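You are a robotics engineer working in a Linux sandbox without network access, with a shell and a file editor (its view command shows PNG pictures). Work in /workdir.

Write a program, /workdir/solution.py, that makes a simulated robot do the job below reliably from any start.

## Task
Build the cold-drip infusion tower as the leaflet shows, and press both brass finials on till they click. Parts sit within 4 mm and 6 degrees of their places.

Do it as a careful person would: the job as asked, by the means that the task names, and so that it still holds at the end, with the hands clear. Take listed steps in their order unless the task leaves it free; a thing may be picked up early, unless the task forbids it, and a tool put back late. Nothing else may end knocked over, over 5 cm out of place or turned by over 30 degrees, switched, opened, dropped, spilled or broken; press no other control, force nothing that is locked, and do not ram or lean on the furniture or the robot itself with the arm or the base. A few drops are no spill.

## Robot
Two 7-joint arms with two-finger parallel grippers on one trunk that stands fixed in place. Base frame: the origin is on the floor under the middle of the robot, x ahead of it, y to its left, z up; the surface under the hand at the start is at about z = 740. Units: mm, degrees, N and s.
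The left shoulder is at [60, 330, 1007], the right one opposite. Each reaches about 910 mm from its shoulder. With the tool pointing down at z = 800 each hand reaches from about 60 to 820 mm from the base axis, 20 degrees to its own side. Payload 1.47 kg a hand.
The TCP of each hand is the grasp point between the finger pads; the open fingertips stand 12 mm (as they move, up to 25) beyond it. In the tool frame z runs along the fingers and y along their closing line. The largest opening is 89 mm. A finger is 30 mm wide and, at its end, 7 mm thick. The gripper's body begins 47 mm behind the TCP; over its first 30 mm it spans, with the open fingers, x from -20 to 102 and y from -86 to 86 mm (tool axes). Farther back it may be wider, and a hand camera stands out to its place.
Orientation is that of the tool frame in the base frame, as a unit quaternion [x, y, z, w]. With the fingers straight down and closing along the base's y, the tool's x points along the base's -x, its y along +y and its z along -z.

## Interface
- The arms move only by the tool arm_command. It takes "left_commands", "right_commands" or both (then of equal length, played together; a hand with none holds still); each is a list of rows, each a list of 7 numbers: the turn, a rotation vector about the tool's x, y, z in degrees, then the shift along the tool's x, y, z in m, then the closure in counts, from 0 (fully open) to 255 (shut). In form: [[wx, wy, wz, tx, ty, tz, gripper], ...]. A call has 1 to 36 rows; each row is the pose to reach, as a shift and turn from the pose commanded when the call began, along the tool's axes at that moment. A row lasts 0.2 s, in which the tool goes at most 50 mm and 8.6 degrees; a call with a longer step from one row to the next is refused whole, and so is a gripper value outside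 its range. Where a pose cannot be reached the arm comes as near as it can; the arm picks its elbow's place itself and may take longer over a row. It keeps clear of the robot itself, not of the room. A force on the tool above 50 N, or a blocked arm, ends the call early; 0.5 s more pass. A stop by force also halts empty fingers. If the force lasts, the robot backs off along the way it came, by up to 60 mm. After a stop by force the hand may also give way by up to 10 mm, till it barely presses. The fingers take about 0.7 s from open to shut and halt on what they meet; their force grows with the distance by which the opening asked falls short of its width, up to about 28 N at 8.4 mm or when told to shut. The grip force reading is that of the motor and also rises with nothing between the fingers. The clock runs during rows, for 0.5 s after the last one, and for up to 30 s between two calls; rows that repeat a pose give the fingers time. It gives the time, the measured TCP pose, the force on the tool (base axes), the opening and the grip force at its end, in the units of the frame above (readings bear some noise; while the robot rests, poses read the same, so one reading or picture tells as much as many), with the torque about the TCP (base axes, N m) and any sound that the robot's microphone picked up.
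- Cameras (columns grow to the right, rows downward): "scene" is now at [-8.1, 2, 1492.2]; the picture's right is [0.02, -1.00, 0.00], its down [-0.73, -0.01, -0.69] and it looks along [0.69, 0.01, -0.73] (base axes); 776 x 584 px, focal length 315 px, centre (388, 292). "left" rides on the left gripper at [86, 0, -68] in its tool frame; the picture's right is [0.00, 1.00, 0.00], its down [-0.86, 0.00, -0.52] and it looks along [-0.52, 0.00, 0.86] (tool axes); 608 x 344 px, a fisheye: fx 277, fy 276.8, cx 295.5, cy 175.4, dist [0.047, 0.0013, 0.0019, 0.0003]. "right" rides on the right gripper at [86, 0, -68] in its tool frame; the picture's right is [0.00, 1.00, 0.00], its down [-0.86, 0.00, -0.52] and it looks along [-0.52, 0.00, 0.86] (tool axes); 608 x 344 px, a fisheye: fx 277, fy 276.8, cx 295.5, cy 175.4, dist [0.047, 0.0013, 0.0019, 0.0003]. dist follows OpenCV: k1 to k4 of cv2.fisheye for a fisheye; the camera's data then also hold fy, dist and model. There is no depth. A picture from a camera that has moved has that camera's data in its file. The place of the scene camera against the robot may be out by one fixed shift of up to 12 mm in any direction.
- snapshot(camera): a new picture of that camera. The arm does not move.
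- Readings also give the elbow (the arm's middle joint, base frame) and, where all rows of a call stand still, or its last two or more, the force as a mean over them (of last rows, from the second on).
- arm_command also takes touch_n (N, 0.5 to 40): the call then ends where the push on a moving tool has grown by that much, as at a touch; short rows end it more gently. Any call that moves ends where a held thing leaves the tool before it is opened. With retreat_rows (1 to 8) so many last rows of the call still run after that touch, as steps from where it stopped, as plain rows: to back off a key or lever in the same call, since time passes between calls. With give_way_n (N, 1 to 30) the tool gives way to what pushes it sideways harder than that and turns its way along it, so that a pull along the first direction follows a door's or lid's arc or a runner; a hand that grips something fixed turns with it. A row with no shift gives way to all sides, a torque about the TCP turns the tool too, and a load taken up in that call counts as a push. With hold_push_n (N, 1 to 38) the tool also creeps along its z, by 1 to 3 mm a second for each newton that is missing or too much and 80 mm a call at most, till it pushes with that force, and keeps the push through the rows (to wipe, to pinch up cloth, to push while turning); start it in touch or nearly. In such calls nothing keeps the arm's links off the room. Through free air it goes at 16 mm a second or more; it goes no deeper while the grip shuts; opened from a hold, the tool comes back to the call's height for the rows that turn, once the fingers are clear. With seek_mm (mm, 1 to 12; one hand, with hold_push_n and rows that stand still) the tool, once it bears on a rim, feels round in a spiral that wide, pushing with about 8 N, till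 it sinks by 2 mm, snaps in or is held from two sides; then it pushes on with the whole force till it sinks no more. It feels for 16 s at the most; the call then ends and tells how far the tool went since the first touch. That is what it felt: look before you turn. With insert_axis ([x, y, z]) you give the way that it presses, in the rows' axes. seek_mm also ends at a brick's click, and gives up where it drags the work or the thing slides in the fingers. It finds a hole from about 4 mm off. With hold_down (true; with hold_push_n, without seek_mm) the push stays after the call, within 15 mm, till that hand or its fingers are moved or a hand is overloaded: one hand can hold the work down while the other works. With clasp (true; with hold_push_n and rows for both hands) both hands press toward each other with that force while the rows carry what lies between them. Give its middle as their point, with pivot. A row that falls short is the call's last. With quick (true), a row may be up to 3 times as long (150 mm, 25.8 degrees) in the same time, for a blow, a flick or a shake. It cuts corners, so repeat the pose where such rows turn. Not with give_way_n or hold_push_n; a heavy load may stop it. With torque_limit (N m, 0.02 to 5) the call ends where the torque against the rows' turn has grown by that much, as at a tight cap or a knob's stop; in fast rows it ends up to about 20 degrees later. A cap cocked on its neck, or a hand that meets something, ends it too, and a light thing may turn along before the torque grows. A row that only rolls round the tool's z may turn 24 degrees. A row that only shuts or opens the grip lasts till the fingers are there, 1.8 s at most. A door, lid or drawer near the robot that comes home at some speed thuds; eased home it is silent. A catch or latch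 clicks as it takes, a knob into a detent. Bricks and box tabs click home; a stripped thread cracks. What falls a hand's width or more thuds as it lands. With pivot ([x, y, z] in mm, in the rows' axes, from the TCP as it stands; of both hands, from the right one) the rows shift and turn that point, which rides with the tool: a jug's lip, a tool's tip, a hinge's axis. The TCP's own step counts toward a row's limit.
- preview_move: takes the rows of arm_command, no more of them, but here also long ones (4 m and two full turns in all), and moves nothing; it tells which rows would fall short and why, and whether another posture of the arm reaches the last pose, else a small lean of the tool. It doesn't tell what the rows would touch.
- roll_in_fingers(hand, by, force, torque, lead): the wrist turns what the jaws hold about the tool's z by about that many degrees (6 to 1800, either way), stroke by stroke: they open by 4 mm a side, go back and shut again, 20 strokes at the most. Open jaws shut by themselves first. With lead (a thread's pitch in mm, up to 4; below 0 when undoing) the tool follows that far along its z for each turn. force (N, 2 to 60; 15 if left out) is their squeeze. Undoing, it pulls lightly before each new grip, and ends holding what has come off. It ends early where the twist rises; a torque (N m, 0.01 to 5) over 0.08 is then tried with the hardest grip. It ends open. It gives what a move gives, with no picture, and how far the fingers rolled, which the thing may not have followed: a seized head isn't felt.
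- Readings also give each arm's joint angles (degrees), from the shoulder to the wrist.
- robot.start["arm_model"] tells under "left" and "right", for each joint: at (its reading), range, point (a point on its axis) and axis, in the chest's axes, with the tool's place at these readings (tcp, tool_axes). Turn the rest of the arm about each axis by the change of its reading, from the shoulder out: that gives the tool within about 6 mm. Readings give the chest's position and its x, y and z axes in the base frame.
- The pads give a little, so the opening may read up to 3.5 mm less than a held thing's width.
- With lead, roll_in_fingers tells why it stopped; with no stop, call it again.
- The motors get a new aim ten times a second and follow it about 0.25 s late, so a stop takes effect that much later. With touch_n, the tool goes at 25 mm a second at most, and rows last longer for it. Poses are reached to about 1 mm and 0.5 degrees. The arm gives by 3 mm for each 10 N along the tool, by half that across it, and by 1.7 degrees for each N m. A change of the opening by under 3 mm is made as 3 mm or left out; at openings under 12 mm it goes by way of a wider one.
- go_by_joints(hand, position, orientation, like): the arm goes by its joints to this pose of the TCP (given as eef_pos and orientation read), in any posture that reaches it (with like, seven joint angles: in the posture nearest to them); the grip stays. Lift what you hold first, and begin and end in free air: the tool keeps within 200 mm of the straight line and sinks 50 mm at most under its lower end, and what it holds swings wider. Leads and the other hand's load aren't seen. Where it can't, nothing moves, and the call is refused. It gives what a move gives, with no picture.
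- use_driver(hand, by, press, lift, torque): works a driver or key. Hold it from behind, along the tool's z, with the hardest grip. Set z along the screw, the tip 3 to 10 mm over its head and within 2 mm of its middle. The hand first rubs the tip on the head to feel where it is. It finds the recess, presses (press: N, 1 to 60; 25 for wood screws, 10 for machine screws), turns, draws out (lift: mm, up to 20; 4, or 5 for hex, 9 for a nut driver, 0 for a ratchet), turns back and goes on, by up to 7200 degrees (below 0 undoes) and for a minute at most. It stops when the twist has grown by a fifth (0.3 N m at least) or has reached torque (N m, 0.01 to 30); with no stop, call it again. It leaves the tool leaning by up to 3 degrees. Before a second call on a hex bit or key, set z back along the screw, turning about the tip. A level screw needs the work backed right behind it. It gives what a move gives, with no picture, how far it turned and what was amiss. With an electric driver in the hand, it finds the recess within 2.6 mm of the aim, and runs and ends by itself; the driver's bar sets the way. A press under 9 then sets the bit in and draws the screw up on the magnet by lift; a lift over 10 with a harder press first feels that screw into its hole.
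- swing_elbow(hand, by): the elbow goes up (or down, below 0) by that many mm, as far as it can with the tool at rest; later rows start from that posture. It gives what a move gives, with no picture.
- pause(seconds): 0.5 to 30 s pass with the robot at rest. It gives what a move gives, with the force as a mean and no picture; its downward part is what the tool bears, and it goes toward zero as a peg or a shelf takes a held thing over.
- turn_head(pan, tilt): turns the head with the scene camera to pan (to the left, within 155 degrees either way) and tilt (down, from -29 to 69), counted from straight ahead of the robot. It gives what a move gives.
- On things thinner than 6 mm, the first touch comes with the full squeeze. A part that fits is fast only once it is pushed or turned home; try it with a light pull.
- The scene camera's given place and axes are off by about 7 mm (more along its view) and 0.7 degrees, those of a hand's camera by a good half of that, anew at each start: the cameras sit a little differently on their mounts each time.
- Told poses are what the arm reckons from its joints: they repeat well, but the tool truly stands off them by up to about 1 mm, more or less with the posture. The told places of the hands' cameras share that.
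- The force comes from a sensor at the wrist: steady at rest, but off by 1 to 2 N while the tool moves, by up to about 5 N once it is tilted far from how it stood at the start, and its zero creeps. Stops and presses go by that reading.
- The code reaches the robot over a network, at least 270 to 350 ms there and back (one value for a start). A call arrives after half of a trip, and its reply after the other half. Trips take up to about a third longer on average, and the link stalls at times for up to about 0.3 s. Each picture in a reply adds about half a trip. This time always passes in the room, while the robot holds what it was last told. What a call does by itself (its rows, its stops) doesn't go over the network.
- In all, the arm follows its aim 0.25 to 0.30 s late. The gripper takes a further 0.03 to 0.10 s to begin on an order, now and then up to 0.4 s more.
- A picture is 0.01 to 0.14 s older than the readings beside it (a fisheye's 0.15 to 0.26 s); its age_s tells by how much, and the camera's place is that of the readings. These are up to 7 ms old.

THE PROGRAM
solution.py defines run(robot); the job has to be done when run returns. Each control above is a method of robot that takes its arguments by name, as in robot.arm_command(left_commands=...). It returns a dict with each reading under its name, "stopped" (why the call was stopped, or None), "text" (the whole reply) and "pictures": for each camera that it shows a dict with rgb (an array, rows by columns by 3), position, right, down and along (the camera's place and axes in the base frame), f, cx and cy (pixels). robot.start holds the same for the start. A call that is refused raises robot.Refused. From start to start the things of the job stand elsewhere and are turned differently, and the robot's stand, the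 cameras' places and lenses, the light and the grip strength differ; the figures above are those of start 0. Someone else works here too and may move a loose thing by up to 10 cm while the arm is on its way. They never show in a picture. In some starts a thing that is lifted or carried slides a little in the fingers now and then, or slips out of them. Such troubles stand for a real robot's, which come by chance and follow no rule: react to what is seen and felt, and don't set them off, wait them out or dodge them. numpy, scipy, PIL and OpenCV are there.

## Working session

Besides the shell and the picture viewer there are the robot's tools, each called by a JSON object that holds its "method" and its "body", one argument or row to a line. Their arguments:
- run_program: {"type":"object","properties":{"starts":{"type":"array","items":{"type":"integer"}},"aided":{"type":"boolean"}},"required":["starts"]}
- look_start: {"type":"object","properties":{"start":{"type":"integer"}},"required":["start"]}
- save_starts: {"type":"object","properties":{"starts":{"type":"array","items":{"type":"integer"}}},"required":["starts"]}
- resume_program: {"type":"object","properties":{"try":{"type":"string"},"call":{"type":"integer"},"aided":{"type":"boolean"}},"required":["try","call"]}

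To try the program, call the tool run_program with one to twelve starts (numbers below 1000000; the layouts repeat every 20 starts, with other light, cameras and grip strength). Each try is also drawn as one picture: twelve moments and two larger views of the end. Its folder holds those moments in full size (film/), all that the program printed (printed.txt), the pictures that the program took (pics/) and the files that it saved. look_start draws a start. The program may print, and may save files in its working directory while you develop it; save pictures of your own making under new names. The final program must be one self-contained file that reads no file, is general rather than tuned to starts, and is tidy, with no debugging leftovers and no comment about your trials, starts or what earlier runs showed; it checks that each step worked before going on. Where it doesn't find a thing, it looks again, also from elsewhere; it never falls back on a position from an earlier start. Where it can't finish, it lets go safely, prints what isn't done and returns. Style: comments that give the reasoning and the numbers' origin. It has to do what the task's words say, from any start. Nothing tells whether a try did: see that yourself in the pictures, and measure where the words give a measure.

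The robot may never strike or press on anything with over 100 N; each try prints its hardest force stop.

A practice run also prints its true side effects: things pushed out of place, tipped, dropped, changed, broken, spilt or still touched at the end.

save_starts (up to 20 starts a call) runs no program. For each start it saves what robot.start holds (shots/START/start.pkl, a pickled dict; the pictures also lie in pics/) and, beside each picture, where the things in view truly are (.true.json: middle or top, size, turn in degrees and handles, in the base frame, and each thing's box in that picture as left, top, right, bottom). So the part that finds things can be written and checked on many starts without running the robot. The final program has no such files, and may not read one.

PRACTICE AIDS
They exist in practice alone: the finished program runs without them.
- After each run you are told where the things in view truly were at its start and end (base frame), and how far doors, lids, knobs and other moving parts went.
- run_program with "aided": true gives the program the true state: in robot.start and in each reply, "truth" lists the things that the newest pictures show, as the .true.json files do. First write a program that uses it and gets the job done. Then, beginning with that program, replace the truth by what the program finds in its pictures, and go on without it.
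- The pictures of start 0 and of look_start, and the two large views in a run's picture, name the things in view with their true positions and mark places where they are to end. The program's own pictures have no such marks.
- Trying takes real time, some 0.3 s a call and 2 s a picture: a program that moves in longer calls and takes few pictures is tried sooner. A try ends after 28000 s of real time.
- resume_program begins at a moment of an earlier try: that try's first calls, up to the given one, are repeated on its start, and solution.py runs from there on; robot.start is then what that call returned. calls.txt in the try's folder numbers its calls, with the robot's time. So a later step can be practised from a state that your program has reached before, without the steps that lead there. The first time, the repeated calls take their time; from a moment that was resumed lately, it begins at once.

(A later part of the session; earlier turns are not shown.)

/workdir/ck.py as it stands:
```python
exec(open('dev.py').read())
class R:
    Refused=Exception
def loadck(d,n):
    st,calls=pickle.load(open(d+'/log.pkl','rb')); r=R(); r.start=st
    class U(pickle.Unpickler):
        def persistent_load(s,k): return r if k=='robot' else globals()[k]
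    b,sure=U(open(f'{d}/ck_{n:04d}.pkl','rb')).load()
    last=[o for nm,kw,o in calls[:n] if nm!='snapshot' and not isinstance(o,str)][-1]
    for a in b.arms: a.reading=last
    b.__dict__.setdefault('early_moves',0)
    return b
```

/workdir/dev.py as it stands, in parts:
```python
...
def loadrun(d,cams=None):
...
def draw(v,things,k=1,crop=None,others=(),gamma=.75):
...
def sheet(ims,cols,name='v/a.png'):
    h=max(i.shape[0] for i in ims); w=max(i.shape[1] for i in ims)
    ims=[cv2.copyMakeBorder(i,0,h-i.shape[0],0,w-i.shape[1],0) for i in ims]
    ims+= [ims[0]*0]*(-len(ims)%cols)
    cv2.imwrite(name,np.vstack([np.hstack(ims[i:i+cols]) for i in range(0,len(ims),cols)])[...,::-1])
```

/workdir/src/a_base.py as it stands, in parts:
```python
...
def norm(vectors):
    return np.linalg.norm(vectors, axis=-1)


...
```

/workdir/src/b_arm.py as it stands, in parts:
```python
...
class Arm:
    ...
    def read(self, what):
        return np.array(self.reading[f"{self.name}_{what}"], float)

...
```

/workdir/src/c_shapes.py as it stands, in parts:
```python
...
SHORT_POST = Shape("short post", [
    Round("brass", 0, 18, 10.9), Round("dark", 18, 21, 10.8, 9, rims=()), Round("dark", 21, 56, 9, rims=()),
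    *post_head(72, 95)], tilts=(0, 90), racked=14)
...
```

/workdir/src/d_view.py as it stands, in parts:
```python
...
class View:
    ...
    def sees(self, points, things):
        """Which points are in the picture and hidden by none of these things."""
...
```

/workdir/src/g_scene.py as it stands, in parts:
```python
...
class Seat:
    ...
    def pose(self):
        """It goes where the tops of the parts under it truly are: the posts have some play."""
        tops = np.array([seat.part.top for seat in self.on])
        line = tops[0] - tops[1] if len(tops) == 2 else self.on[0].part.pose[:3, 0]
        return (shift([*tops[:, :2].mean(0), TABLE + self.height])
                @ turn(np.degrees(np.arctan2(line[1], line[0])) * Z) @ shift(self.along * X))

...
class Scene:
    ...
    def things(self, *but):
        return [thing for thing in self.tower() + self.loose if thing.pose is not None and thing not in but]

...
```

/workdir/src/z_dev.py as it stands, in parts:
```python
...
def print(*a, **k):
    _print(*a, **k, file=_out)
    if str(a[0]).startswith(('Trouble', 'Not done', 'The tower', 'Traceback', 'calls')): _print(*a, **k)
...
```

```bash
cd /workdir; for s in 249 251 259 255 244; do echo == $s; sed -n '/practice: let/,$p' runs/033_start$s/dev.txt | grep -v "^   set\|^  base\|^   base\|^   on \|vessel\|^  File\|^    \|over\b" | grep -v "survey \(wooden\|finial\|ring\|steel\|catch\|infusion\)" | cut -c1-190 | head -48; done
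```

```text
== 249
Trouble: practice: let the short post fall.
  survey short post [0.45, 0.33, 0.21] [(64, False), (24, True)] err[ 0.4 -1.4  0.5] lean 0.1/0
  survey short post [0.33, 0.21, 0.12] [(64, False), (24, True)] err[-0.3 -0.6 -0.2] lean 89.7/89
  survey drip reservoir [0.27, 0.04, 0.04] [(64, False), (24, True)] err[-0.   0.5  0.8] lean 0.1/0
PICK short post left 34.0 [345   0] 62 42.0 [  7.  21.  10. 105.  -4.  55.   4.] call 176
   look 0.66 moved [ 0.8  0.7 -0. ] False err[ 1.2 -0.7  0.5] lean 0.6/0
   near 0.65 moved [-0.7  0.2 -0. ] err[ 0.5 -0.5  0.5] lean 0.2/0 False
   grip 21.1 [-0.  -0.4  0.2  1.2  0.2 -0.5]
   held 0.76 [-0.1  0.4  0.  -0.8  0.1  0.9] before err[ 0.6 -0.6  0.5] lean 0.1/0 after err[-0.1 -0.5 -0.4] lean 0.4/0
PLACE 16.0 195 [ 30.  -3.  10. 113.   1.  71.   7.] call 185
   held 0.78 [-0.1  0.2  0.  -0.3 -0.2  0.2] before err[-0.6 -0.6 -1. ] lean 0.1/0 after err[-0.6 -0.3 -1.2] lean 0.1/0
   down -1.0 True [0.1 0.4 0.7] 21.1 []
SPOT inf inf [[  0.    0.    1. ]
 [540.6 -50.6 900. ]]
Trouble: no grasp brings the short post to its place.
  survey short post [0.15, 0.15, 0.13] [] err[-0.9 -0.6 -0.3] lean 89.2/89
  survey drip reservoir [0.28, 0.03, 0.03] [(64, False), (24, True)] err[-0.2  0.2  0.7] lean 0.1/0
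SPOT inf inf [[  0.    0.    1. ]
 [540.2 -49.2 900. ]]
Trouble: no grasp brings the short post to its place.
  survey short post [0.08, 0.08, 0.08] [] err[-0.4 -0.8 -0.2] lean 89.5/89
  survey drip reservoir [0.28, 0.04, 0.03] [(64, False), (24, True)] err[0.1 0.3 0.8] lean 0.1/0
  survey short post [0.08, 0.08, 0.08] [] err[ 108.9 -628.8 -197.2] lean 88.7/1 (old)
  survey drip reservoir [0.32, 0.04, 0.03] [(64, False), (24, True)] err[-0.   0.4  0.8] lean 0.3/0
Trouble: no short post is to be seen.
  survey short post [0.08, 0.08, 0.08] [] err[-0.5 -0.8 -0.1] lean 89.6/89
  survey drip reservoir [0.27, 0.04, 0.04] [(64, False), (24, True)] err[-0.   0.1  0.8] lean 0.1/0
Trouble: the left arm did not arrive.
  survey short post [0.08, 0.08, 0.08] [] err[-215.4 -223.8 -196.1] lean 90.0/0 (old)
  survey drip reservoir [0.28, 0.04, 0.04] [(64, False), (24, True)] err[0.1 0.1 0.7] lean 0.1/0
  survey short post [0.08, 0.08, 0.08] [] err[ 163.3 -629.4 -197.1] lean 89.5/1 (old)
  survey drip reservoir [0.34, 0.05, 0.04] [(64, False), (24, True)] err[-0.2 -0.4  0.7] lean 0.3/0
Trouble: no short post is to be seen.
Not done: short post, ring shelf, finial, finial, drip reservoir, wooden lid.
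calls 423 cpu 563
== 251
Trouble: practice: let the short post fall.
  survey short post [0.45, 0.27, 0.08] [(64, False), (24, True)] err[-1.1 -0.   0.5] lean 0.2/0
  survey short post [0.27, 0.27, 0.26] [] err[  2.3   0.1 -11.5] lean 0.1/0
  survey drip reservoir [0.32, 0.04, 0.03] [(64, False), (24, True)] err[-0.3 -0.1  0.7] lean 0.0/0
PICK short post left 41.0 [285   0] 62 42.0 [  1.  44.  10.  67.  -7.  69. -65.] call 179
   look 0.58 moved [ 0.4 -0.2 -0. ] False err[-0.7 -0.2  0.5] lean 0.1/0
   near 0.54 moved [ 0.1 -0.  -0. ] err[-0.5 -0.2  0.5] lean 0.1/0 False
   grip 21.5 [-0.  -0.3  0.2  0.2 -0.4 -0.8]
   held 0.7 [-1.   0.6  0.  -0.6 -0.4  0.1] before err[-0.7 -0.6 -0.7] lean 0.1/1 after err[-0.7 -0.2 -0.8] lean 1.2/1
PLACE 16.0 45 [11. 14. 10. 93. -4. 74. -5.] call 188
   held 0.76 [ 0.1 -0.   0.   0.2 -0.2  0.7] before err[-1.   0.2 -0.1] lean 0.2/0 after err[-0.7  0.3 -0.8] lean 0.2/0
   down -0.7 True [ 0.  -0.2  1.1] 21.5 []
PICK short post left 38.0 [285   0] 62 42.0 [ -3.  41.  10.  73.  -7.  67. -67.] call 196
   look 0.82 moved [-36.4  94.  -45.7] True err[-44.1  77.2 -45.2] lean 134.1/0 (old)
SPOT 674.6452088912729 671.9538889274786 [[   0.2   -1.     0. ]
 [ 511.8 -173.2  750.9]]
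PICK short post left 652.0 [  7. 110.] 35 34 [-22.  33.  10.  98.  25.  49.  82.] call 200
   look 0.51 moved [131.2 -56.1  -5. ] False err[-8.9  6.1 -0.2] lean 92.4/89
SPOT 392.05778818385375 342.9118276048866 [[   0.2   -1.     0. ]
 [ 511.8 -173.2  750.9]]
PICK short post left 323.0 [ -0. 105.] 35 34 [  1.  61.  10.  49. -22.  67.  72.] call 203
   look 0.66 moved [ 8.4 -6.7 -0.6] False err[-0.5 -0.6 -0.8] lean 90.0/89
SPOT inf inf [[  0.    0.    1. ]
 [470.9 127.2 900. ]]
Trouble: no grasp brings the short post to its place.
  survey short post [0.18, 0.18, 0.15] [] err[-1.4 -0.8 -0.4] lean 89.2/89
  survey drip reservoir [0.32, 0.05, 0.04] [(64, False), (24, True)] err[-0.2 -0.3  0.7] lean 0.3/0
SPOT inf inf [[  0.    0.    1. ]
 [471.4 127.  900. ]]
Trouble: no grasp brings the short post to its place.
  survey short post [0.09, 0.09, 0.08] [] err[-1.1 -0.3 -0.3] lean 89.2/89
  survey drip reservoir [0.33, 0.04, 0.04] [(64, False), (24, True)] err[-0.2 -0.4  0.7] lean 0.3/0
  survey short post [0.09, 0.09, 0.07] [] err[-1.2 -0.2 -0.8] lean 89.2/89
  survey drip reservoir [0.36, 0.04, 0.03] [(64, False), (24, True)] err[-0.1 -0.1  0.8] lean 0.2/0
Trouble: no short post is to be seen.
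  survey short post [0.09, 0.09, 0.08] [] err[-1.1 -0.4 -0.4] lean 89.5/89
  survey drip reservoir [0.31, 0.04, 0.03] [(64, False), (24, True)] err[-0.5 -0.2  0.7] lean 0.1/0
  survey short post [0.09, 0.09, 0.07] [] err[-1.1 -0.3 -0.5] lean 89.4/89
  survey drip reservoir [0.36, 0.02, 0.02] [(64, False), (24, True)] err[-0.2 -0.5  0.7] lean 0.2/0
SPOT inf inf [[  0.    0.    1. ]
 [471.4 127.2 900. ]]
Trouble: no grasp brings the short post to its place.
  survey short post [0.08, 0.08, 0.08] [] err[ -83.  -162.1 -160.5] lean 0.2/1 (old)
  survey drip reservoir [0.32, 0.04, 0.04] [(64, False), (24, True)] err[-0.1 -0.2  0.7] lean 0.2/0
  [refused] go_by_joints it found no way there; nothing moved
  survey short post [0.08, 0.08, 0.08] [] err[-493.8  225.1  -25.5] lean 0.0/0 (old)
  survey drip reservoir [0.35, 0.05, 0.05] [(64, False), (24, True)] err[-0.3  0.1  0.8] lean 0.5/0
Trouble: no short post is to be seen.
== 259
Trouble: practice: let the drip reservoir fall.
  survey drip reservoir [0.05, 0.05, 0.04] [] err[ 177.7 -325.2  -62.8] lean 77.9/20 (old)
PICK drip reservoir right 152.0 [-0. 70.] 72 71.0 [-22.  49.  10.  64. -10.  75. -11.] call 299
   look 0.11 moved [-5.6  0.4 -0.2] False err[ 172.1 -324.8  -63.1] lean 81.2/20 (old)
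Trouble: the drip reservoir is not where it was seen.
  survey drip reservoir [0.04, 0.04, 0.03] [] err[-10.3  20.6  15.8] lean 0.1/77
  survey drip reservoir [0.03, 0.03, 0.03] [] err[-12.4  20.6  15.7] lean 0.3/77
Trouble: no drip reservoir is to be seen.
  survey drip reservoir [0.06, 0.06, 0.03] [] err[-9.5 20.8 15.8] lean 0.4/77
  survey drip reservoir [0.03, 0.03, 0.02] [] err[-7.8 23.  15.7] lean 0.3/77
Trouble: no drip reservoir is to be seen.
  survey drip reservoir [0.04, 0.04, 0.02] [] err[-12.6  20.5  15.7] lean 0.3/77
  survey drip reservoir [0.14, 0.03, 0.03] [] err[0.1 0.3 0.5] lean 76.1/77
PICK drip reservoir right 100.0 [-0. 60.] 72 71.0 [ 30.   6.  10. 133. -22.  48. -58.] call 523
   look 0.47 moved [ 0.6 -0.8 -0.7] False err[ 0.7 -0.5 -0.2] lean 76.3/77
   near 0.36 moved [0.  0.3 0.4] err[ 0.7 -0.2  0.2] lean 76.6/77 False
   grip 51.7 [ 0.1  0.2  0.1 -0.6  0.  -0.1]
   held 0.27 [-0.5  0.9 -0.3  0.3  0.2  0.3] before err[ 0.3 -0.1  0.7] lean 76.6/77 after err[ 0.6  0.4 -0.2] lean 75.7/77
PLACE 49.0 345 [   8.   36.   10.   64.   49.  104. -109.] call 532
   held 0.35 [ 0.4  0.7  0.2 -1.3  0.3  0.7] before err[ 0.2  0.6 -0.6] lean 0.3/2 after err[ 0.1  0.9 -2.1] lean 1.1/2
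   down -0.5 True [-0.2 -0.3  0.4] 51.7 []
Trouble: none, practice part is in
Not done: wooden lid.
Traceback (most recent call last):
ZeroDivisionError

calls 541 cpu 347
== 255
Trouble: practice: let the drip reservoir fall.
  survey drip reservoir [0.18, 0.09, 0.07] [(64, False), (24, True)] err[-0.6 -0.1  0.4] lean 75.3/77
PICK drip reservoir right 120.0 [-0. 75.] 72 71.0 [-30.  16.  10. 118.  -3.  46.  67.] call 296
   look 0.52 moved [0.  0.2 0.1] False err[-0.6  0.1  0.4] lean 76.3/77
   near 0.48 moved [-0.1 -0.   0.3] err[-0.7  0.   0.8] lean 76.6/77 False
   grip 51.2 [ 0.1  0.7  0.  -0.1  0.4 -0.1]
   held 0.06 [-0.1 -4.1 -0.3  0.6  0.9  0.5] before err[-17.9 -14.8  10.9] lean 77.1/58 (old) after err[-19.  -15.1  12.3] lean 81.2/58 (old)
   SLID 1.2 43.2 51.2
PICK drip reservoir right 123.0 [-0. 75.] 72 71.0 [-30.  17.  10. 117.  -2.  47.  67.] call 307
   look 0.54 moved [  7.2 -14.3  -0.8] False err[-0.5 -0.3  1. ] lean 79.0/79
SPOT 328.77231277805026 174.30587671087153 [[ -1.    0.2  -0.1]
 [443.6  92.3 778. ]]
PICK drip reservoir right 154.0 [ -0. 125.] 72 71.0 [ -8.  24.  10. 118. -59.  63. 136.] call 310
   look 0.53 moved [-0.2  2.   0.2] False err[-0.6  1.8  1.2] lean 82.9/79
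   near 0.5 moved [-0.4 -1.4  0. ] err[-1.1  0.3  1.3] lean 79.3/79 False
   grip 58.5 [-0.1 -3.3  0.1 -2.  -0.1  0.3]
Trouble: the fingers did not close on the drip reservoir.
  survey drip reservoir [0.13, 0.11, 0.07] [] err[-0.4 -1.1  1.1] lean 76.0/79
PICK drip reservoir right 126.0 [ 0. 70.] 72 71.0 [-34.  19.  10. 114.   3.  50.  67.] call 350
   look 0.49 moved [-0.1  0.9 -0.4] False err[-0.5 -0.2  0.8] lean 78.6/79
   near 0.49 moved [-0.2 -0.5  0.3] err[-0.8 -0.7  1.1] lean 79.0/79 False
   grip 51.2 [ 0.1  0.4 -0.1  0.2 -0.2 -0.6]
   held 0.65 [ 0.1  0.   0.1 -0.2  0.5  0.4] before err[-0.5 -0.5  1.1] lean 78.9/79 after err[-0.9 -0.1  0.8] lean 78.9/79
PLACE 54.0 270 [ 30.  -9.  10. 129. -93.  40. 114.] call 358
   held 0.58 [-0.2 -0.1 -0.2  0.9 -0.1  0.2] before err[-0.5 -0.7 -0.2] lean 0.1/0 after err[-0.  -0.7  0.6] lean 0.3/0
   down 0.2 True [ 2.5  0.2 -5.4] 51.2 []
Trouble: none, practice part is in
Not done: wooden lid.
Traceback (most recent call last):
ZeroDivisionError

calls 368 cpu 248
== 244
Trouble: practice: let the long post fall.
  survey long post [0.56, 0.18, 0.14] [(64, False), (24, True)] err[0.4 1.4 0.5] lean 0.3/0
  survey long post [0.18, 0.18, 0.15] [] err[0.5 0.7 0.3] lean 89.9/90
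  survey short post [0.5, 0.48, 0.13] [(64, False), (24, True)] err[0.5 0.5 0.5] lean 0.1/0
  survey short post [0.48, 0.13, 0.13] [(64, False), (24, True)] err[0.2 0.7 0.5] lean 0.1/0
  survey drip reservoir [0.3, 0.04, 0.04] [(64, False), (24, True)] err[1.2 0.4 0.7] lean 0.3/0
PICK long post left 31.0 [0 0] 131 42.0 [-12.  22.  10.  92.  -4.  66.  -1.] call 91
   look 0.84 moved [-0.4 -0.6  0. ] False err[-0.   0.8  0.5] lean 0.5/0
   near 0.85 moved [ 0.1 -0.4  0. ] err[0.1 0.4 0.5] lean 0.5/0 False
   grip 21.6 [ 0.2  0.1  0.1 -0.4 -0.6 -1.5]
   held 0.82 [-0.4 -0.3 -0.   0.5 -0.4  0.1] before err[-0.3 -0.3  0.4] lean 0.6/0 after err[-0.1 -0.3  0.3] lean 0.1/0
PLACE 16.0 315 [14. 27. 10. 88. -5. 65.  0.] call 100
   held 0.84 [ 0.   0.1 -0.  -0.5 -0.2 -1. ] before err[ 0.2 -0.  -0.8] lean 0.2/0 after err[-0.2  0.4  0.2] lean 0.2/0
   down 0.9 True [-0.2 -0.5  0.4] 21.6 []
SPOT inf inf [[  0.    0.    1. ]
 [527.2  53.9 750. ]]
Trouble: no grasp brings the long post to its place.
  survey long post [0.18, 0.18, 0.13] [] err[-10.9 -99.    0.5] lean 1.3/0 (old)
  survey short post [0.48, 0.11, 0.08] [(64, False), (24, True)] err[0.3 0.5 0.5] lean 0.1/0
  survey short post [0.12, 0.11, 0.11] [] err[-231.4 -426.5  -15.2] lean 15.1/0 (old)
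  survey drip reservoir [0.31, 0.03, 0.02] [(64, False), (24, True)] err[0.7 0.9 0.7] lean 0.1/0
SPOT 504.9946203613398 237.63447747578542 [[ -0.9   0.3   0. ]
 [695.5 -45.6 751.1]]
PICK finial right 218.0 [180. -70.] 21.8 43.0 [-23.  24.  10. 112. -34.  43.  95.] call 139
   look 0.55 moved [-100.4    8.9    0.1] False err[  93.9 -360.7    0.4] lean 89.8/89 (old)
SPOT inf inf [[  0.    0.    1. ]
 [646.9  99.1 986. ]]
PICK long post left 33.0 [345   0] 131 42.0 [-2. 19. 10. 97. -4. 64. -6.] call 142
   look 0.26 moved [ 1.5 -0.3  0. ] False err[ -9.4 -99.3   0.5] lean 1.9/0 (old)
Trouble: the long post is not where it was seen.
  survey long post [0.14, 0.14, 0.1] [] err[ -4.9 -48.2   0.5] lean 0.6/0 (old)
  survey short post [0.51, 0.12, 0.09] [(64, False), (24, True)] err[0.2 0.2 0.5] lean 0.2/0
  survey short post [0.12, 0.12, 0.11] [] err[221.7 202.9 -50. ] lean 88.9/0 (old)
  survey drip reservoir [0.31, 0.04, 0.03] [(64, False), (24, True)] err[0.8 0.6 0.7] lean 0.2/0
PICK long post left 32.0 [0 0] 131 42.0 [-8. 20. 10. 94. -3. 65.  3.] call 178
   look 0.52 moved [ -5.6  -0.6 -58.4] True err[-10.5 -48.8 -57.9] lean 7.3/0 (old)
PICK long post left 42.0 [300   0] 131 42.0 [ -7.  31.  10.  86.  -5.  70. -71.] call 182
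   look 0.44 moved [ 3.9  4.6 -6.1] True err[ -6.7 -44.3 -64. ] lean 4.4/0 (old)
PICK long post left 40.0 [300   0] 131 42.0 [ -6.  26.  10.  96.  -9.  61. -61.] call 185
   look 0.46 moved [-1.7  1.8 -1.6] True err[ -8.4 -42.5 -65.6] lean 5.3/0 (old)
PICK long post left 41.0 [285   0] 131 42.0 [ -5.  27.  10.  96. -10.  61. -64.] call 188
   look 0.28 moved [  1.1  -0.4 -11.7] True err[ -7.3 -42.9 -77.3] lean 5.7/0 (old)
Trouble: the long post is not where it was seen.
  survey long post [0.1, 0.1, 0.08] [] err[0.3 0.9 0.2] lean 89.9/90
  survey short post [0.47, 0.47, 0.09] [(64, False), (24, True)] err[0.3 0.5 0.5] lean 0.1/0
  survey short post [0.47, 0.09, 0.05] [(64, False), (24, True)] err[-0.3  0.7  0.5] lean 0.1/0
  survey drip reservoir [0.32, 0.05, 0.04] [(64, False), (24, True)] err[1.4 0.9 0.7] lean 0.1/0
SPOT inf inf [[  0.    0.    1. ]
```

```bash
cd /workdir; export OMP_NUM_THREADS=1 OPENBLAS_NUM_THREADS=1; ls runs/033_start249/ck* runs/033_start251/ck* | xargs -n1 basename | tr '\n' ' '; cat > t78.py <<'EOF'
exec(open('ck.py').read())
ims=[]
for d,n in (('runs/033_start249',193),('runs/033_start251',206)):
    ns=sorted(int(f[-8:-4]) for f in glob.glob(d+'/ck_*.pkl')); n=min(k for k in ns if k>=n)
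    b=loadck(d,n); p=[p for p in b.scene.loose if p.shape is SHORT_POST][0]; c=p.centre
    print(d,n,c,p.pose[:3,2])
    im=np.full((600,600,3),255,'u1'); px=lambda P:np.column_stack([300-(P[:,1]-c[1])*2.5,300-(P[:,0]-c[0])*2.5]).astype(int)
    C=b.scene.clutter; C=C[np.argsort(C[:,2])]
    for u,z in zip(px(C),C[:,2]): cv2.circle(im,tuple(map(int,u)),3,(255,0,0) if z>800 else (0,150,0) if z>768 else (0,0,255),-1)
    for t in b.scene.things():
        for u in px(t.skin): cv2.circle(im,tuple(map(int,u)),1,(0,0,0),-1)
    ims.append(im)
    V,_=loadrun(d,b.cameras); V=[v for v in V if v.n>n-40 and v.sees(c[None],[])[0] and v.n<n+130]; v=min(V,key=lambda v:norm(v.eye-c)); print(v.n,v.eye)
    ims.append(draw(v,[p],600,crop=110))
sheet(ims,2)
EOF
python3 t78.py
```

```text
ck_0000.pkl ck_0046.pkl ck_0063.pkl ck_0080.pkl ck_0098.pkl ck_0115.pkl ck_0131.pkl ck_0143.pkl ck_0193.pkl ck_0224.pkl ck_0297.pkl ck_0347.pkl ck_0000.pkl ck_0048.pkl ck_0065.pkl ck_0082.pkl ck_0099.pkl ck_0116.pkl ck_0134.pkl ck_0146.pkl ck_0196.pkl ck_0200.pkl ck_0203.pkl ck_0206.pkl ck_0238.pkl ck_0309.pkl ck_0379.pkl runs/033_start249 193 [645.75 161.4  750.81] [0.13 0.99 0.  ]
182 [678.72 156.96 900.12]
runs/033_start251 206 [810.52 315.39 750.17] [ 0.5   0.87 -0.  ]
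206 [823.57 360.54 909.48]
```

View /workdir/v/a.png

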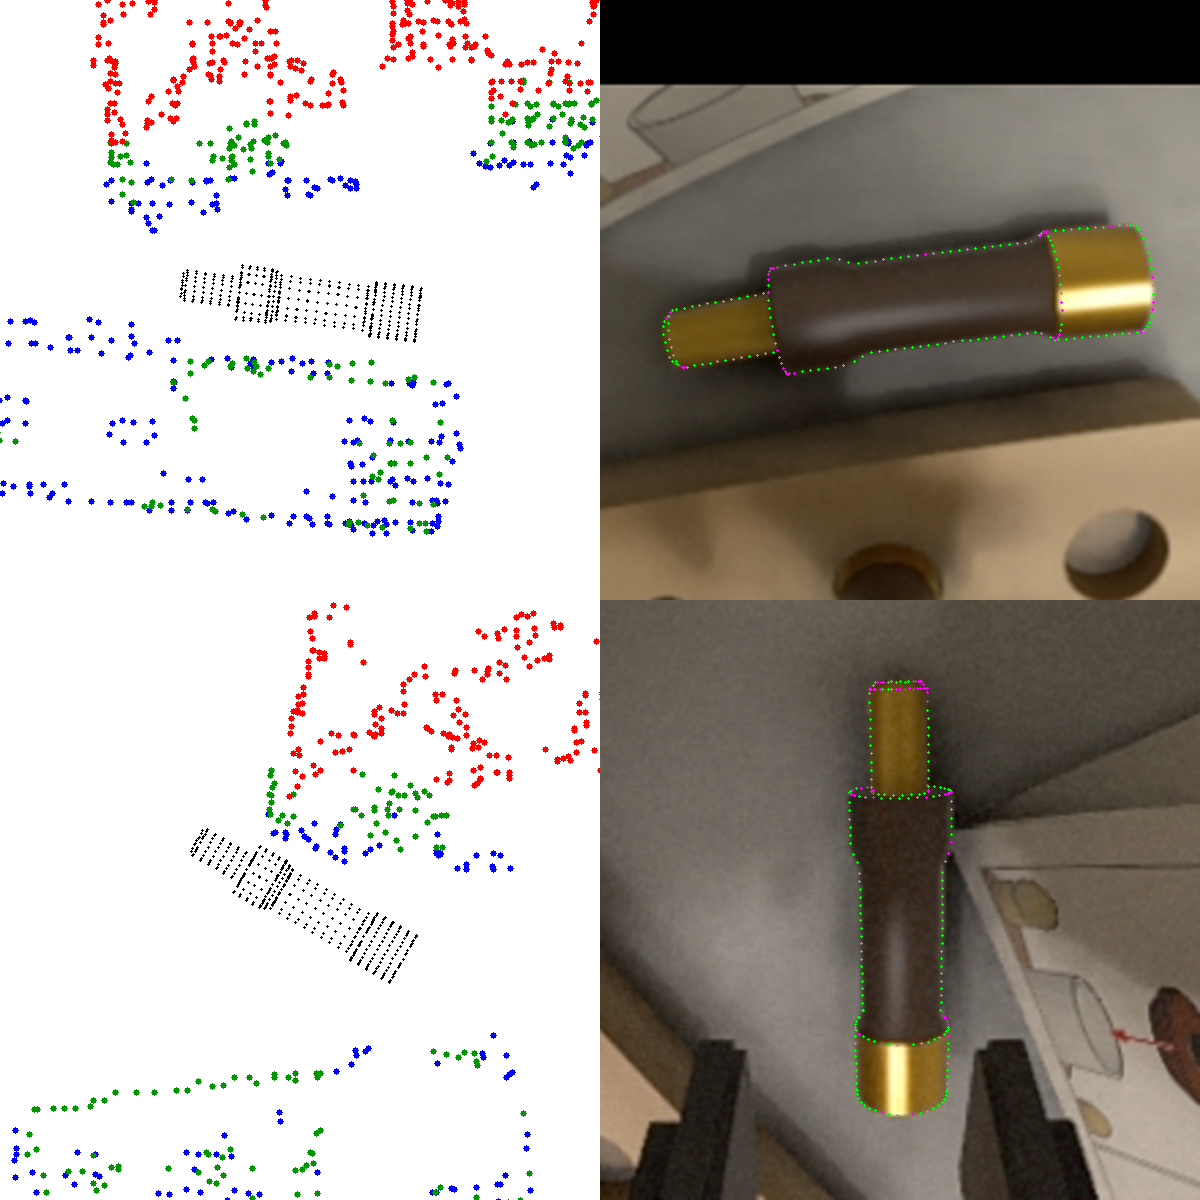

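```bash
cd /workdir && wc -l src/*.py && cat src/g_scene.py
```

```text
    83 src/a_base.py
   183 src/b_arm.py
   224 src/c_shapes.py
   184 src/d_view.py
   275 src/e_find.py
   217 src/f_plan.py
   250 src/g_scene.py
   514 src/h_job.py
    98 src/z_dev.py
  2028 total

# ------------------------------------------------------------------ the tower and the table

class Seat:
    """Where one part belongs: on these seats' parts, `along` from their middle.

    `height` is that of its foot above the table, and `entry` the height at which
    it first meets the tower on its way down.
    """

    snug = True

    def __init__(self, shape, height=0.0, entry=0.0, on=(), along=0.0):
        self.shape, self.height, self.depth, self.on, self.along = shape, height, entry - height, on, along
        self.part, self.filled = None, False  # what is in it, and whether anything ever was
        self.checked = False  # whether that has been seen to sit well
        self.unclicked, self.presses = False, 0  # for a finial

    @property
    def pose(self):
        """It goes where the tops of the parts under it truly are: the posts have some play."""
        tops = np.array([seat.part.top for seat in self.on])
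        line = tops[0] - tops[1] if len(tops) == 2 else self.on[0].part.pose[:3, 0]
        return (shift([*tops[:, :2].mean(0), TABLE + self.height])
                @ turn(np.degrees(np.arctan2(line[1], line[0])) * Z) @ shift(self.along * X))

    @property
    def pending(self):
        """Whether it needs work. Three hard presses without a click are not bettered by a fourth."""
        return not self.part or self.unclicked and self.presses < 3


class Spot:
    """A place off the tower to set a part down: the bare table, or a holder at most 20 mm deep."""

    depth, on, along = 20.0, (), 0.0

    def __init__(self, shape, pose):
        self.shape, self.pose = shape, pose
        self.snug = apply(pose, shape.skin)[:, 2].min() > TABLE + 8


def leaflet():
    """The leaflet's eleven steps. A finial rests 2 mm above the shelf until it is pressed."""
    ends = (POST_PITCH, -POST_PITCH)
    base = Seat(BASE)
    flask = Seat(FLASK, 17, 26, [base])
    long_posts = [Seat(LONG_POST, 10, 26, [base], end) for end in ends]
    lower = Seat(SHELF, 148, 175, long_posts)
    chamber = Seat(CHAMBER, 88, 160, [lower])
    strainer = Seat(FILTER, 106, 184, [chamber])
    short_posts = [Seat(SHORT_POST, 160, 175, [lower], end) for end in ends]
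    upper = Seat(SHELF, 232, 255, short_posts)
    finials = [Seat(FINIAL, 246, 255, [upper], end) for end in ends]
    reservoir = Seat(RESERVOIR, 196.7, 244, [upper])
    lid = Seat(LID, 279, 286, [reservoir])
    return [base, flask, *long_posts, lower, chamber, strainer, *short_posts, upper, *finials, reservoir, lid]


class Scene:
    """What is believed to be where: the tower, the loose parts, and all else."""

    def __init__(self):
        self.seats, self.loose = leaflet(), []
        self.clutter, self.wall = np.empty((0, 3)), np.inf
        self.outline = None  # round the parts as they were laid out; within it there is surely table
        self.phantoms = []  # matches from afar that proved false from close by

    @property
    def base(self):
        return self.seats[0].part

    def tower(self):
        return [seat.part for seat in self.seats if seat.part]

    def empty_seats(self):
        return [seat for seat in self.seats if not seat.part]

    def things(self, *but):
        return [thing for thing in self.tower() + self.loose if thing.pose is not None and thing not in but]

    def points(self, *but):
        return np.vstack([self.clutter, *(thing.skin for thing in self.things(*but))])

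    def foreseen(self, shape):
        """The scene as it will be when the turn of this kind of part has come."""
        future = copy.copy(self)
        future.seats = leaflet()
        future.seats[0].part = self.base
        for seat in itertools.takewhile(lambda seat: seat.shape is not shape, future.seats[1:]):
            seat.part = Thing(seat.shape, seat.pose)
        future.loose = [part for part in self.loose if any(seat.shape is part.shape for seat in future.empty_seats())]
        return future

    def spots(self, part, poses=None):
        """Ways to set a part down at the roomiest places on the table: a list for each place."""
        poses = poses or part.shape.resting_poses()[bool(part.shape.racked)::3]
        places, taken = np.mgrid[340:720:20, -360:380:20].reshape(2, -1).T, cKDTree(self.points(part)[:, :2])
        inside = [cv2.pointPolygonTest(self.outline, place.tolist(), True) for place in places]
        # A long part needs its room one way only, so each of its poses is checked by itself.
        room = np.minimum(taken.query(places)[0] - min(part.shape.size, 35), np.add(inside, 50))
        while room.max() > 20:
            place = places[room.argmax()]
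            room[norm(places - place) < 80] = 0
            spots = [Spot(part.shape, shift([*place, 0]) @ pose) for pose in poses]
            yield [spot for spot in spots if taken.query(apply(spot.pose, part.shape.skin)[:, :2])[0].min() > 15]

    def move_tower(self, pose):
        """Puts the base at this pose; all that stands on it goes along."""
        move = pose @ inverse(self.base.pose)
        for thing in self.tower():
            thing.pose = move @ thing.pose

    def find_base(self, sweeps):
        """Finds the base. The first time, when it is bare, it serves to calibrate each camera."""
        views = sum(sweeps, [])
        for _, base in Volume(views).candidates(BASE, [], 5, astray=False):
            shares = []
            for own in sweeps:
                if not self.base:
                    own[0].camera.correction = np.eye(4)
                for reach in (10, 4):
                    share = fit(base, own, [0, 0, 8, 10, 10, 0], reach=reach, calibrate=not self.base)
                shares.append(share)
            print("  base", shares, dev_err(base))  # dev
            if min(shares) > (0.3 if self.base else 0.5):
                break
        else:
            raise Trouble("the tower's base is not to be seen")
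        if self.base:
            # Its two ends are alike, so the nearer heading is kept.
            self.move_tower(base.pose @ turn(180 * Z * (base.pose[:3, 0] @ self.base.pose[:3, 0] < 0)))
            self.follow_base(views)
        else:
            self.seats[0].part = base

    def follow_base(self, views):
        """The base is not fixed to the table, and may be nudged."""
        base = Thing(BASE, self.base.pose)
        share = fit(base, views, [0, 0, 1, 1.5, 1.5, 0], self.things(self.base), reach=3)
        print("   base", round(share, 2), dev_err(base))  # dev
        if share > 0.5:
            self.move_tower(base.pose)

    def measure_seat(self, seat, view):
        """Measures the parts that carry a seat."""
        self.follow_base([view])
        for under in seat.on:
            part = Thing(under.shape, under.part.pose)
            if len(view.model_edges(part, self.things(under.part))[0]) < (70 if part.shape.flat else 20):
                continue  # so few edges would let it drift
            # A plate's height is known, but the camera's is not quite, which from a low sight would look like a shift.
            spread = [0, 0, 0.5, 0.8, 0.8, 1] if part.shape.flat else [0.5, 0.5, 0, 1, 1, 0]
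            share = fit(part, [view], spread, self.things(under.part), frame=shift(part.pose[:3, 3]), reach=4)
            print("   on", part.shape.name, round(share, 2), dev_err(part))  # dev
            if share < CHANCE:
                raise Trouble(f"the {part.shape.name} does not show where it stood")
            # Seen through a held glass it shows poorly; then the earlier measure is the better one.
            if share > 0.8 * plain(part):
                under.part.pose = shift((under.part.pose - part.pose)[2, 3] * Z) @ part.pose

    def check_vessels(self, view):
        """Makes sure that nothing has left the inside of the tower, as long as that is open from above."""
        gone = []
        for seat in self.seats if any(seat.shape is SHELF for seat in self.empty_seats()) else ():
            if seat.part and seat.shape in (FLASK, CHAMBER, FILTER):
                part, others = Thing(seat.shape, seat.part.pose), self.things(seat.part)
                shown = len(view.model_edges(part, others)[0]) > 60  # fewer edges tell nothing
                print("   vessel", part.shape.name, round(fit(Thing(seat.shape, seat.part.pose), [view], np.ones(6), others, reach=3), 2)) if shown else 0  # dev
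                if shown and fit(part, [view], np.ones(6), others, reach=3) < CHANCE + 0.05:
                    seat.checked = False
                    gone.append(part.shape.name)
        if gone:
            raise Trouble(f"the {gone[0]} is no longer in its place")

    def sits(self, seat, views):
        """Whether the pictures show the seat's part within the task's 4 mm and 6 degrees of it."""
        part = Thing(seat.shape, seat.pose)
        share = fit(part, views, [2, 2, 2, 1.5, 1.5, 1.5], self.things(seat.part), reach=4)
        print("   set", seat.shape.name, round(share, 2), np.concatenate(difference(seat.pose, part.pose)), dev_err(part))  # dev
        if seat.shape is CHAMBER and share < 0.32:
            return False  # the empty ring alone shows over a quarter of its edges
        if seat.checked:
            # It only has to be there still. Should the tower have come to lean, what it carries has gone along.
            if share > plain(part):
                seat.part.pose = part.pose
            return share > 0.6 * plain(part)
        seat.part.pose = seat.pose
        off = (part.centre - seat.part.centre) * [1, 1, 0.6]  # from above, heights are measured worse
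        return share > (0.35 if len(views) == 1 else 0.8 * plain(part)) and norm(off) < 4 and part.lean < 6

    def check_tower(self, views):
        """Finds which of the parts that were put on the tower are there."""
        shown = set()
        for seat, following in zip(self.seats[1:], [*self.seats[2:], None]):
            if seat.filled:
                seat.part = seat.part or Thing(seat.shape, seat.pose)
                # Once built in, the flask and the filter show little from afar; `check_vessels` watches them.
                if seat.shape in (FLASK, FILTER) and following.filled and seat.checked or self.sits(seat, views):
                    shown.add(seat)
        for seat in reversed(self.seats[1:]):
            seat.checked = seat in shown
            if seat.checked:
                shown.update(seat.on)  # what carries it must be there too
            else:
                seat.part = None

    def weighed(self, belief, thing):
        """A belief, halved for each time that the match proved false, and far from where parts were laid out."""
        ghosts = sum(thing.shape is ghost.shape and thing.overlaps(ghost) for ghost in self.phantoms)
        outside = 0 if self.outline is None else -cv2.pointPolygonTest(self.outline, thing.centre[:2].tolist(), True)
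        return belief / 2 ** (ghosts + ramp(outside, 80, 160))

    def perched(self, seat, views):
        """Ways in which a part may be caught askew on its seat, as (belief, thing)."""
        poses = [seat.pose @ shift(up * Z + seat.shape.centre) @ turn(yaw * Z) @ turn(tilt * Y) @ turn(-yaw * Z)
                 for up in (5, seat.depth / 2, seat.depth) for tilt in (8, 22) for yaw in range(0, 360, 60)]
        things = [Thing(seat.shape, pose @ shift(-seat.shape.centre), astray=True) for pose in poses]
        views = sorted(views, key=lambda view: norm(view.eye - things[0].centre))[:6]
        return [(fit(thing, views, resting_spread(thing), self.things(), reach=4) ** 2, thing) for thing in things]

    def find_parts(self, views):
        """Finds a loose part for each empty seat. The plainest come first, and rule out false matches."""
        volume, self.loose = Volume(views), []
        for shape in (SHELF, LONG_POST, SHORT_POST, LID, FINIAL, FILTER, CHAMBER, RESERVOIR, FLASK):
            seats = [seat for seat in self.empty_seats() if seat.shape is shape]
            found = [pair for seat in seats if seat.filled and all(under.part for under in seat.on)
                     for pair in self.perched(seat, views)]
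            good, searches = 0.15 if shape.glassy else 0.27, list(ROUNDS)  # what the real parts score at the least
            for _ in seats:
                found = [pair for pair in found if not any(map(pair[1].overlaps, self.loose))]
                while searches and max((belief for belief, _ in found), default=0) < good:
                    found += [(self.weighed(*pair), pair[1]) for pair in search(shape, volume, self.things(), *searches.pop(0))]
                belief, thing = max(found, key=lambda pair: pair[0], default=(0, None))
                print("  survey", shape.name, [round(float(b), 2) for b in sorted([b for b, _ in found])[::-1][:3]], searches, thing and dev_err(thing))  # dev
                if belief > good / 3:
                    self.loose.append(thing)

    def update(self, sweeps, close_views=()):
        """Brings all up to date from each hand's sweep of pictures over the table."""
        views = sum(sweeps, [])
        self.loose = []
        self.find_base(sweeps)
        self.check_tower(views)
        self.find_parts([*views, *close_views])
        if self.outline is None:
            self.outline = cv2.convexHull(np.float32([thing.centre[:2] for thing in self.things()]))
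        pairs = [(a, b) for sweep in sweeps for a, b in itertools.pairwise(sweep) if norm(a.eye - b.eye) < 90]
        self.clutter = find_clutter(pairs, views, self.things())
        self.wall = find_wall([view for view in views if view.eye[1] > 200]) - 4
```

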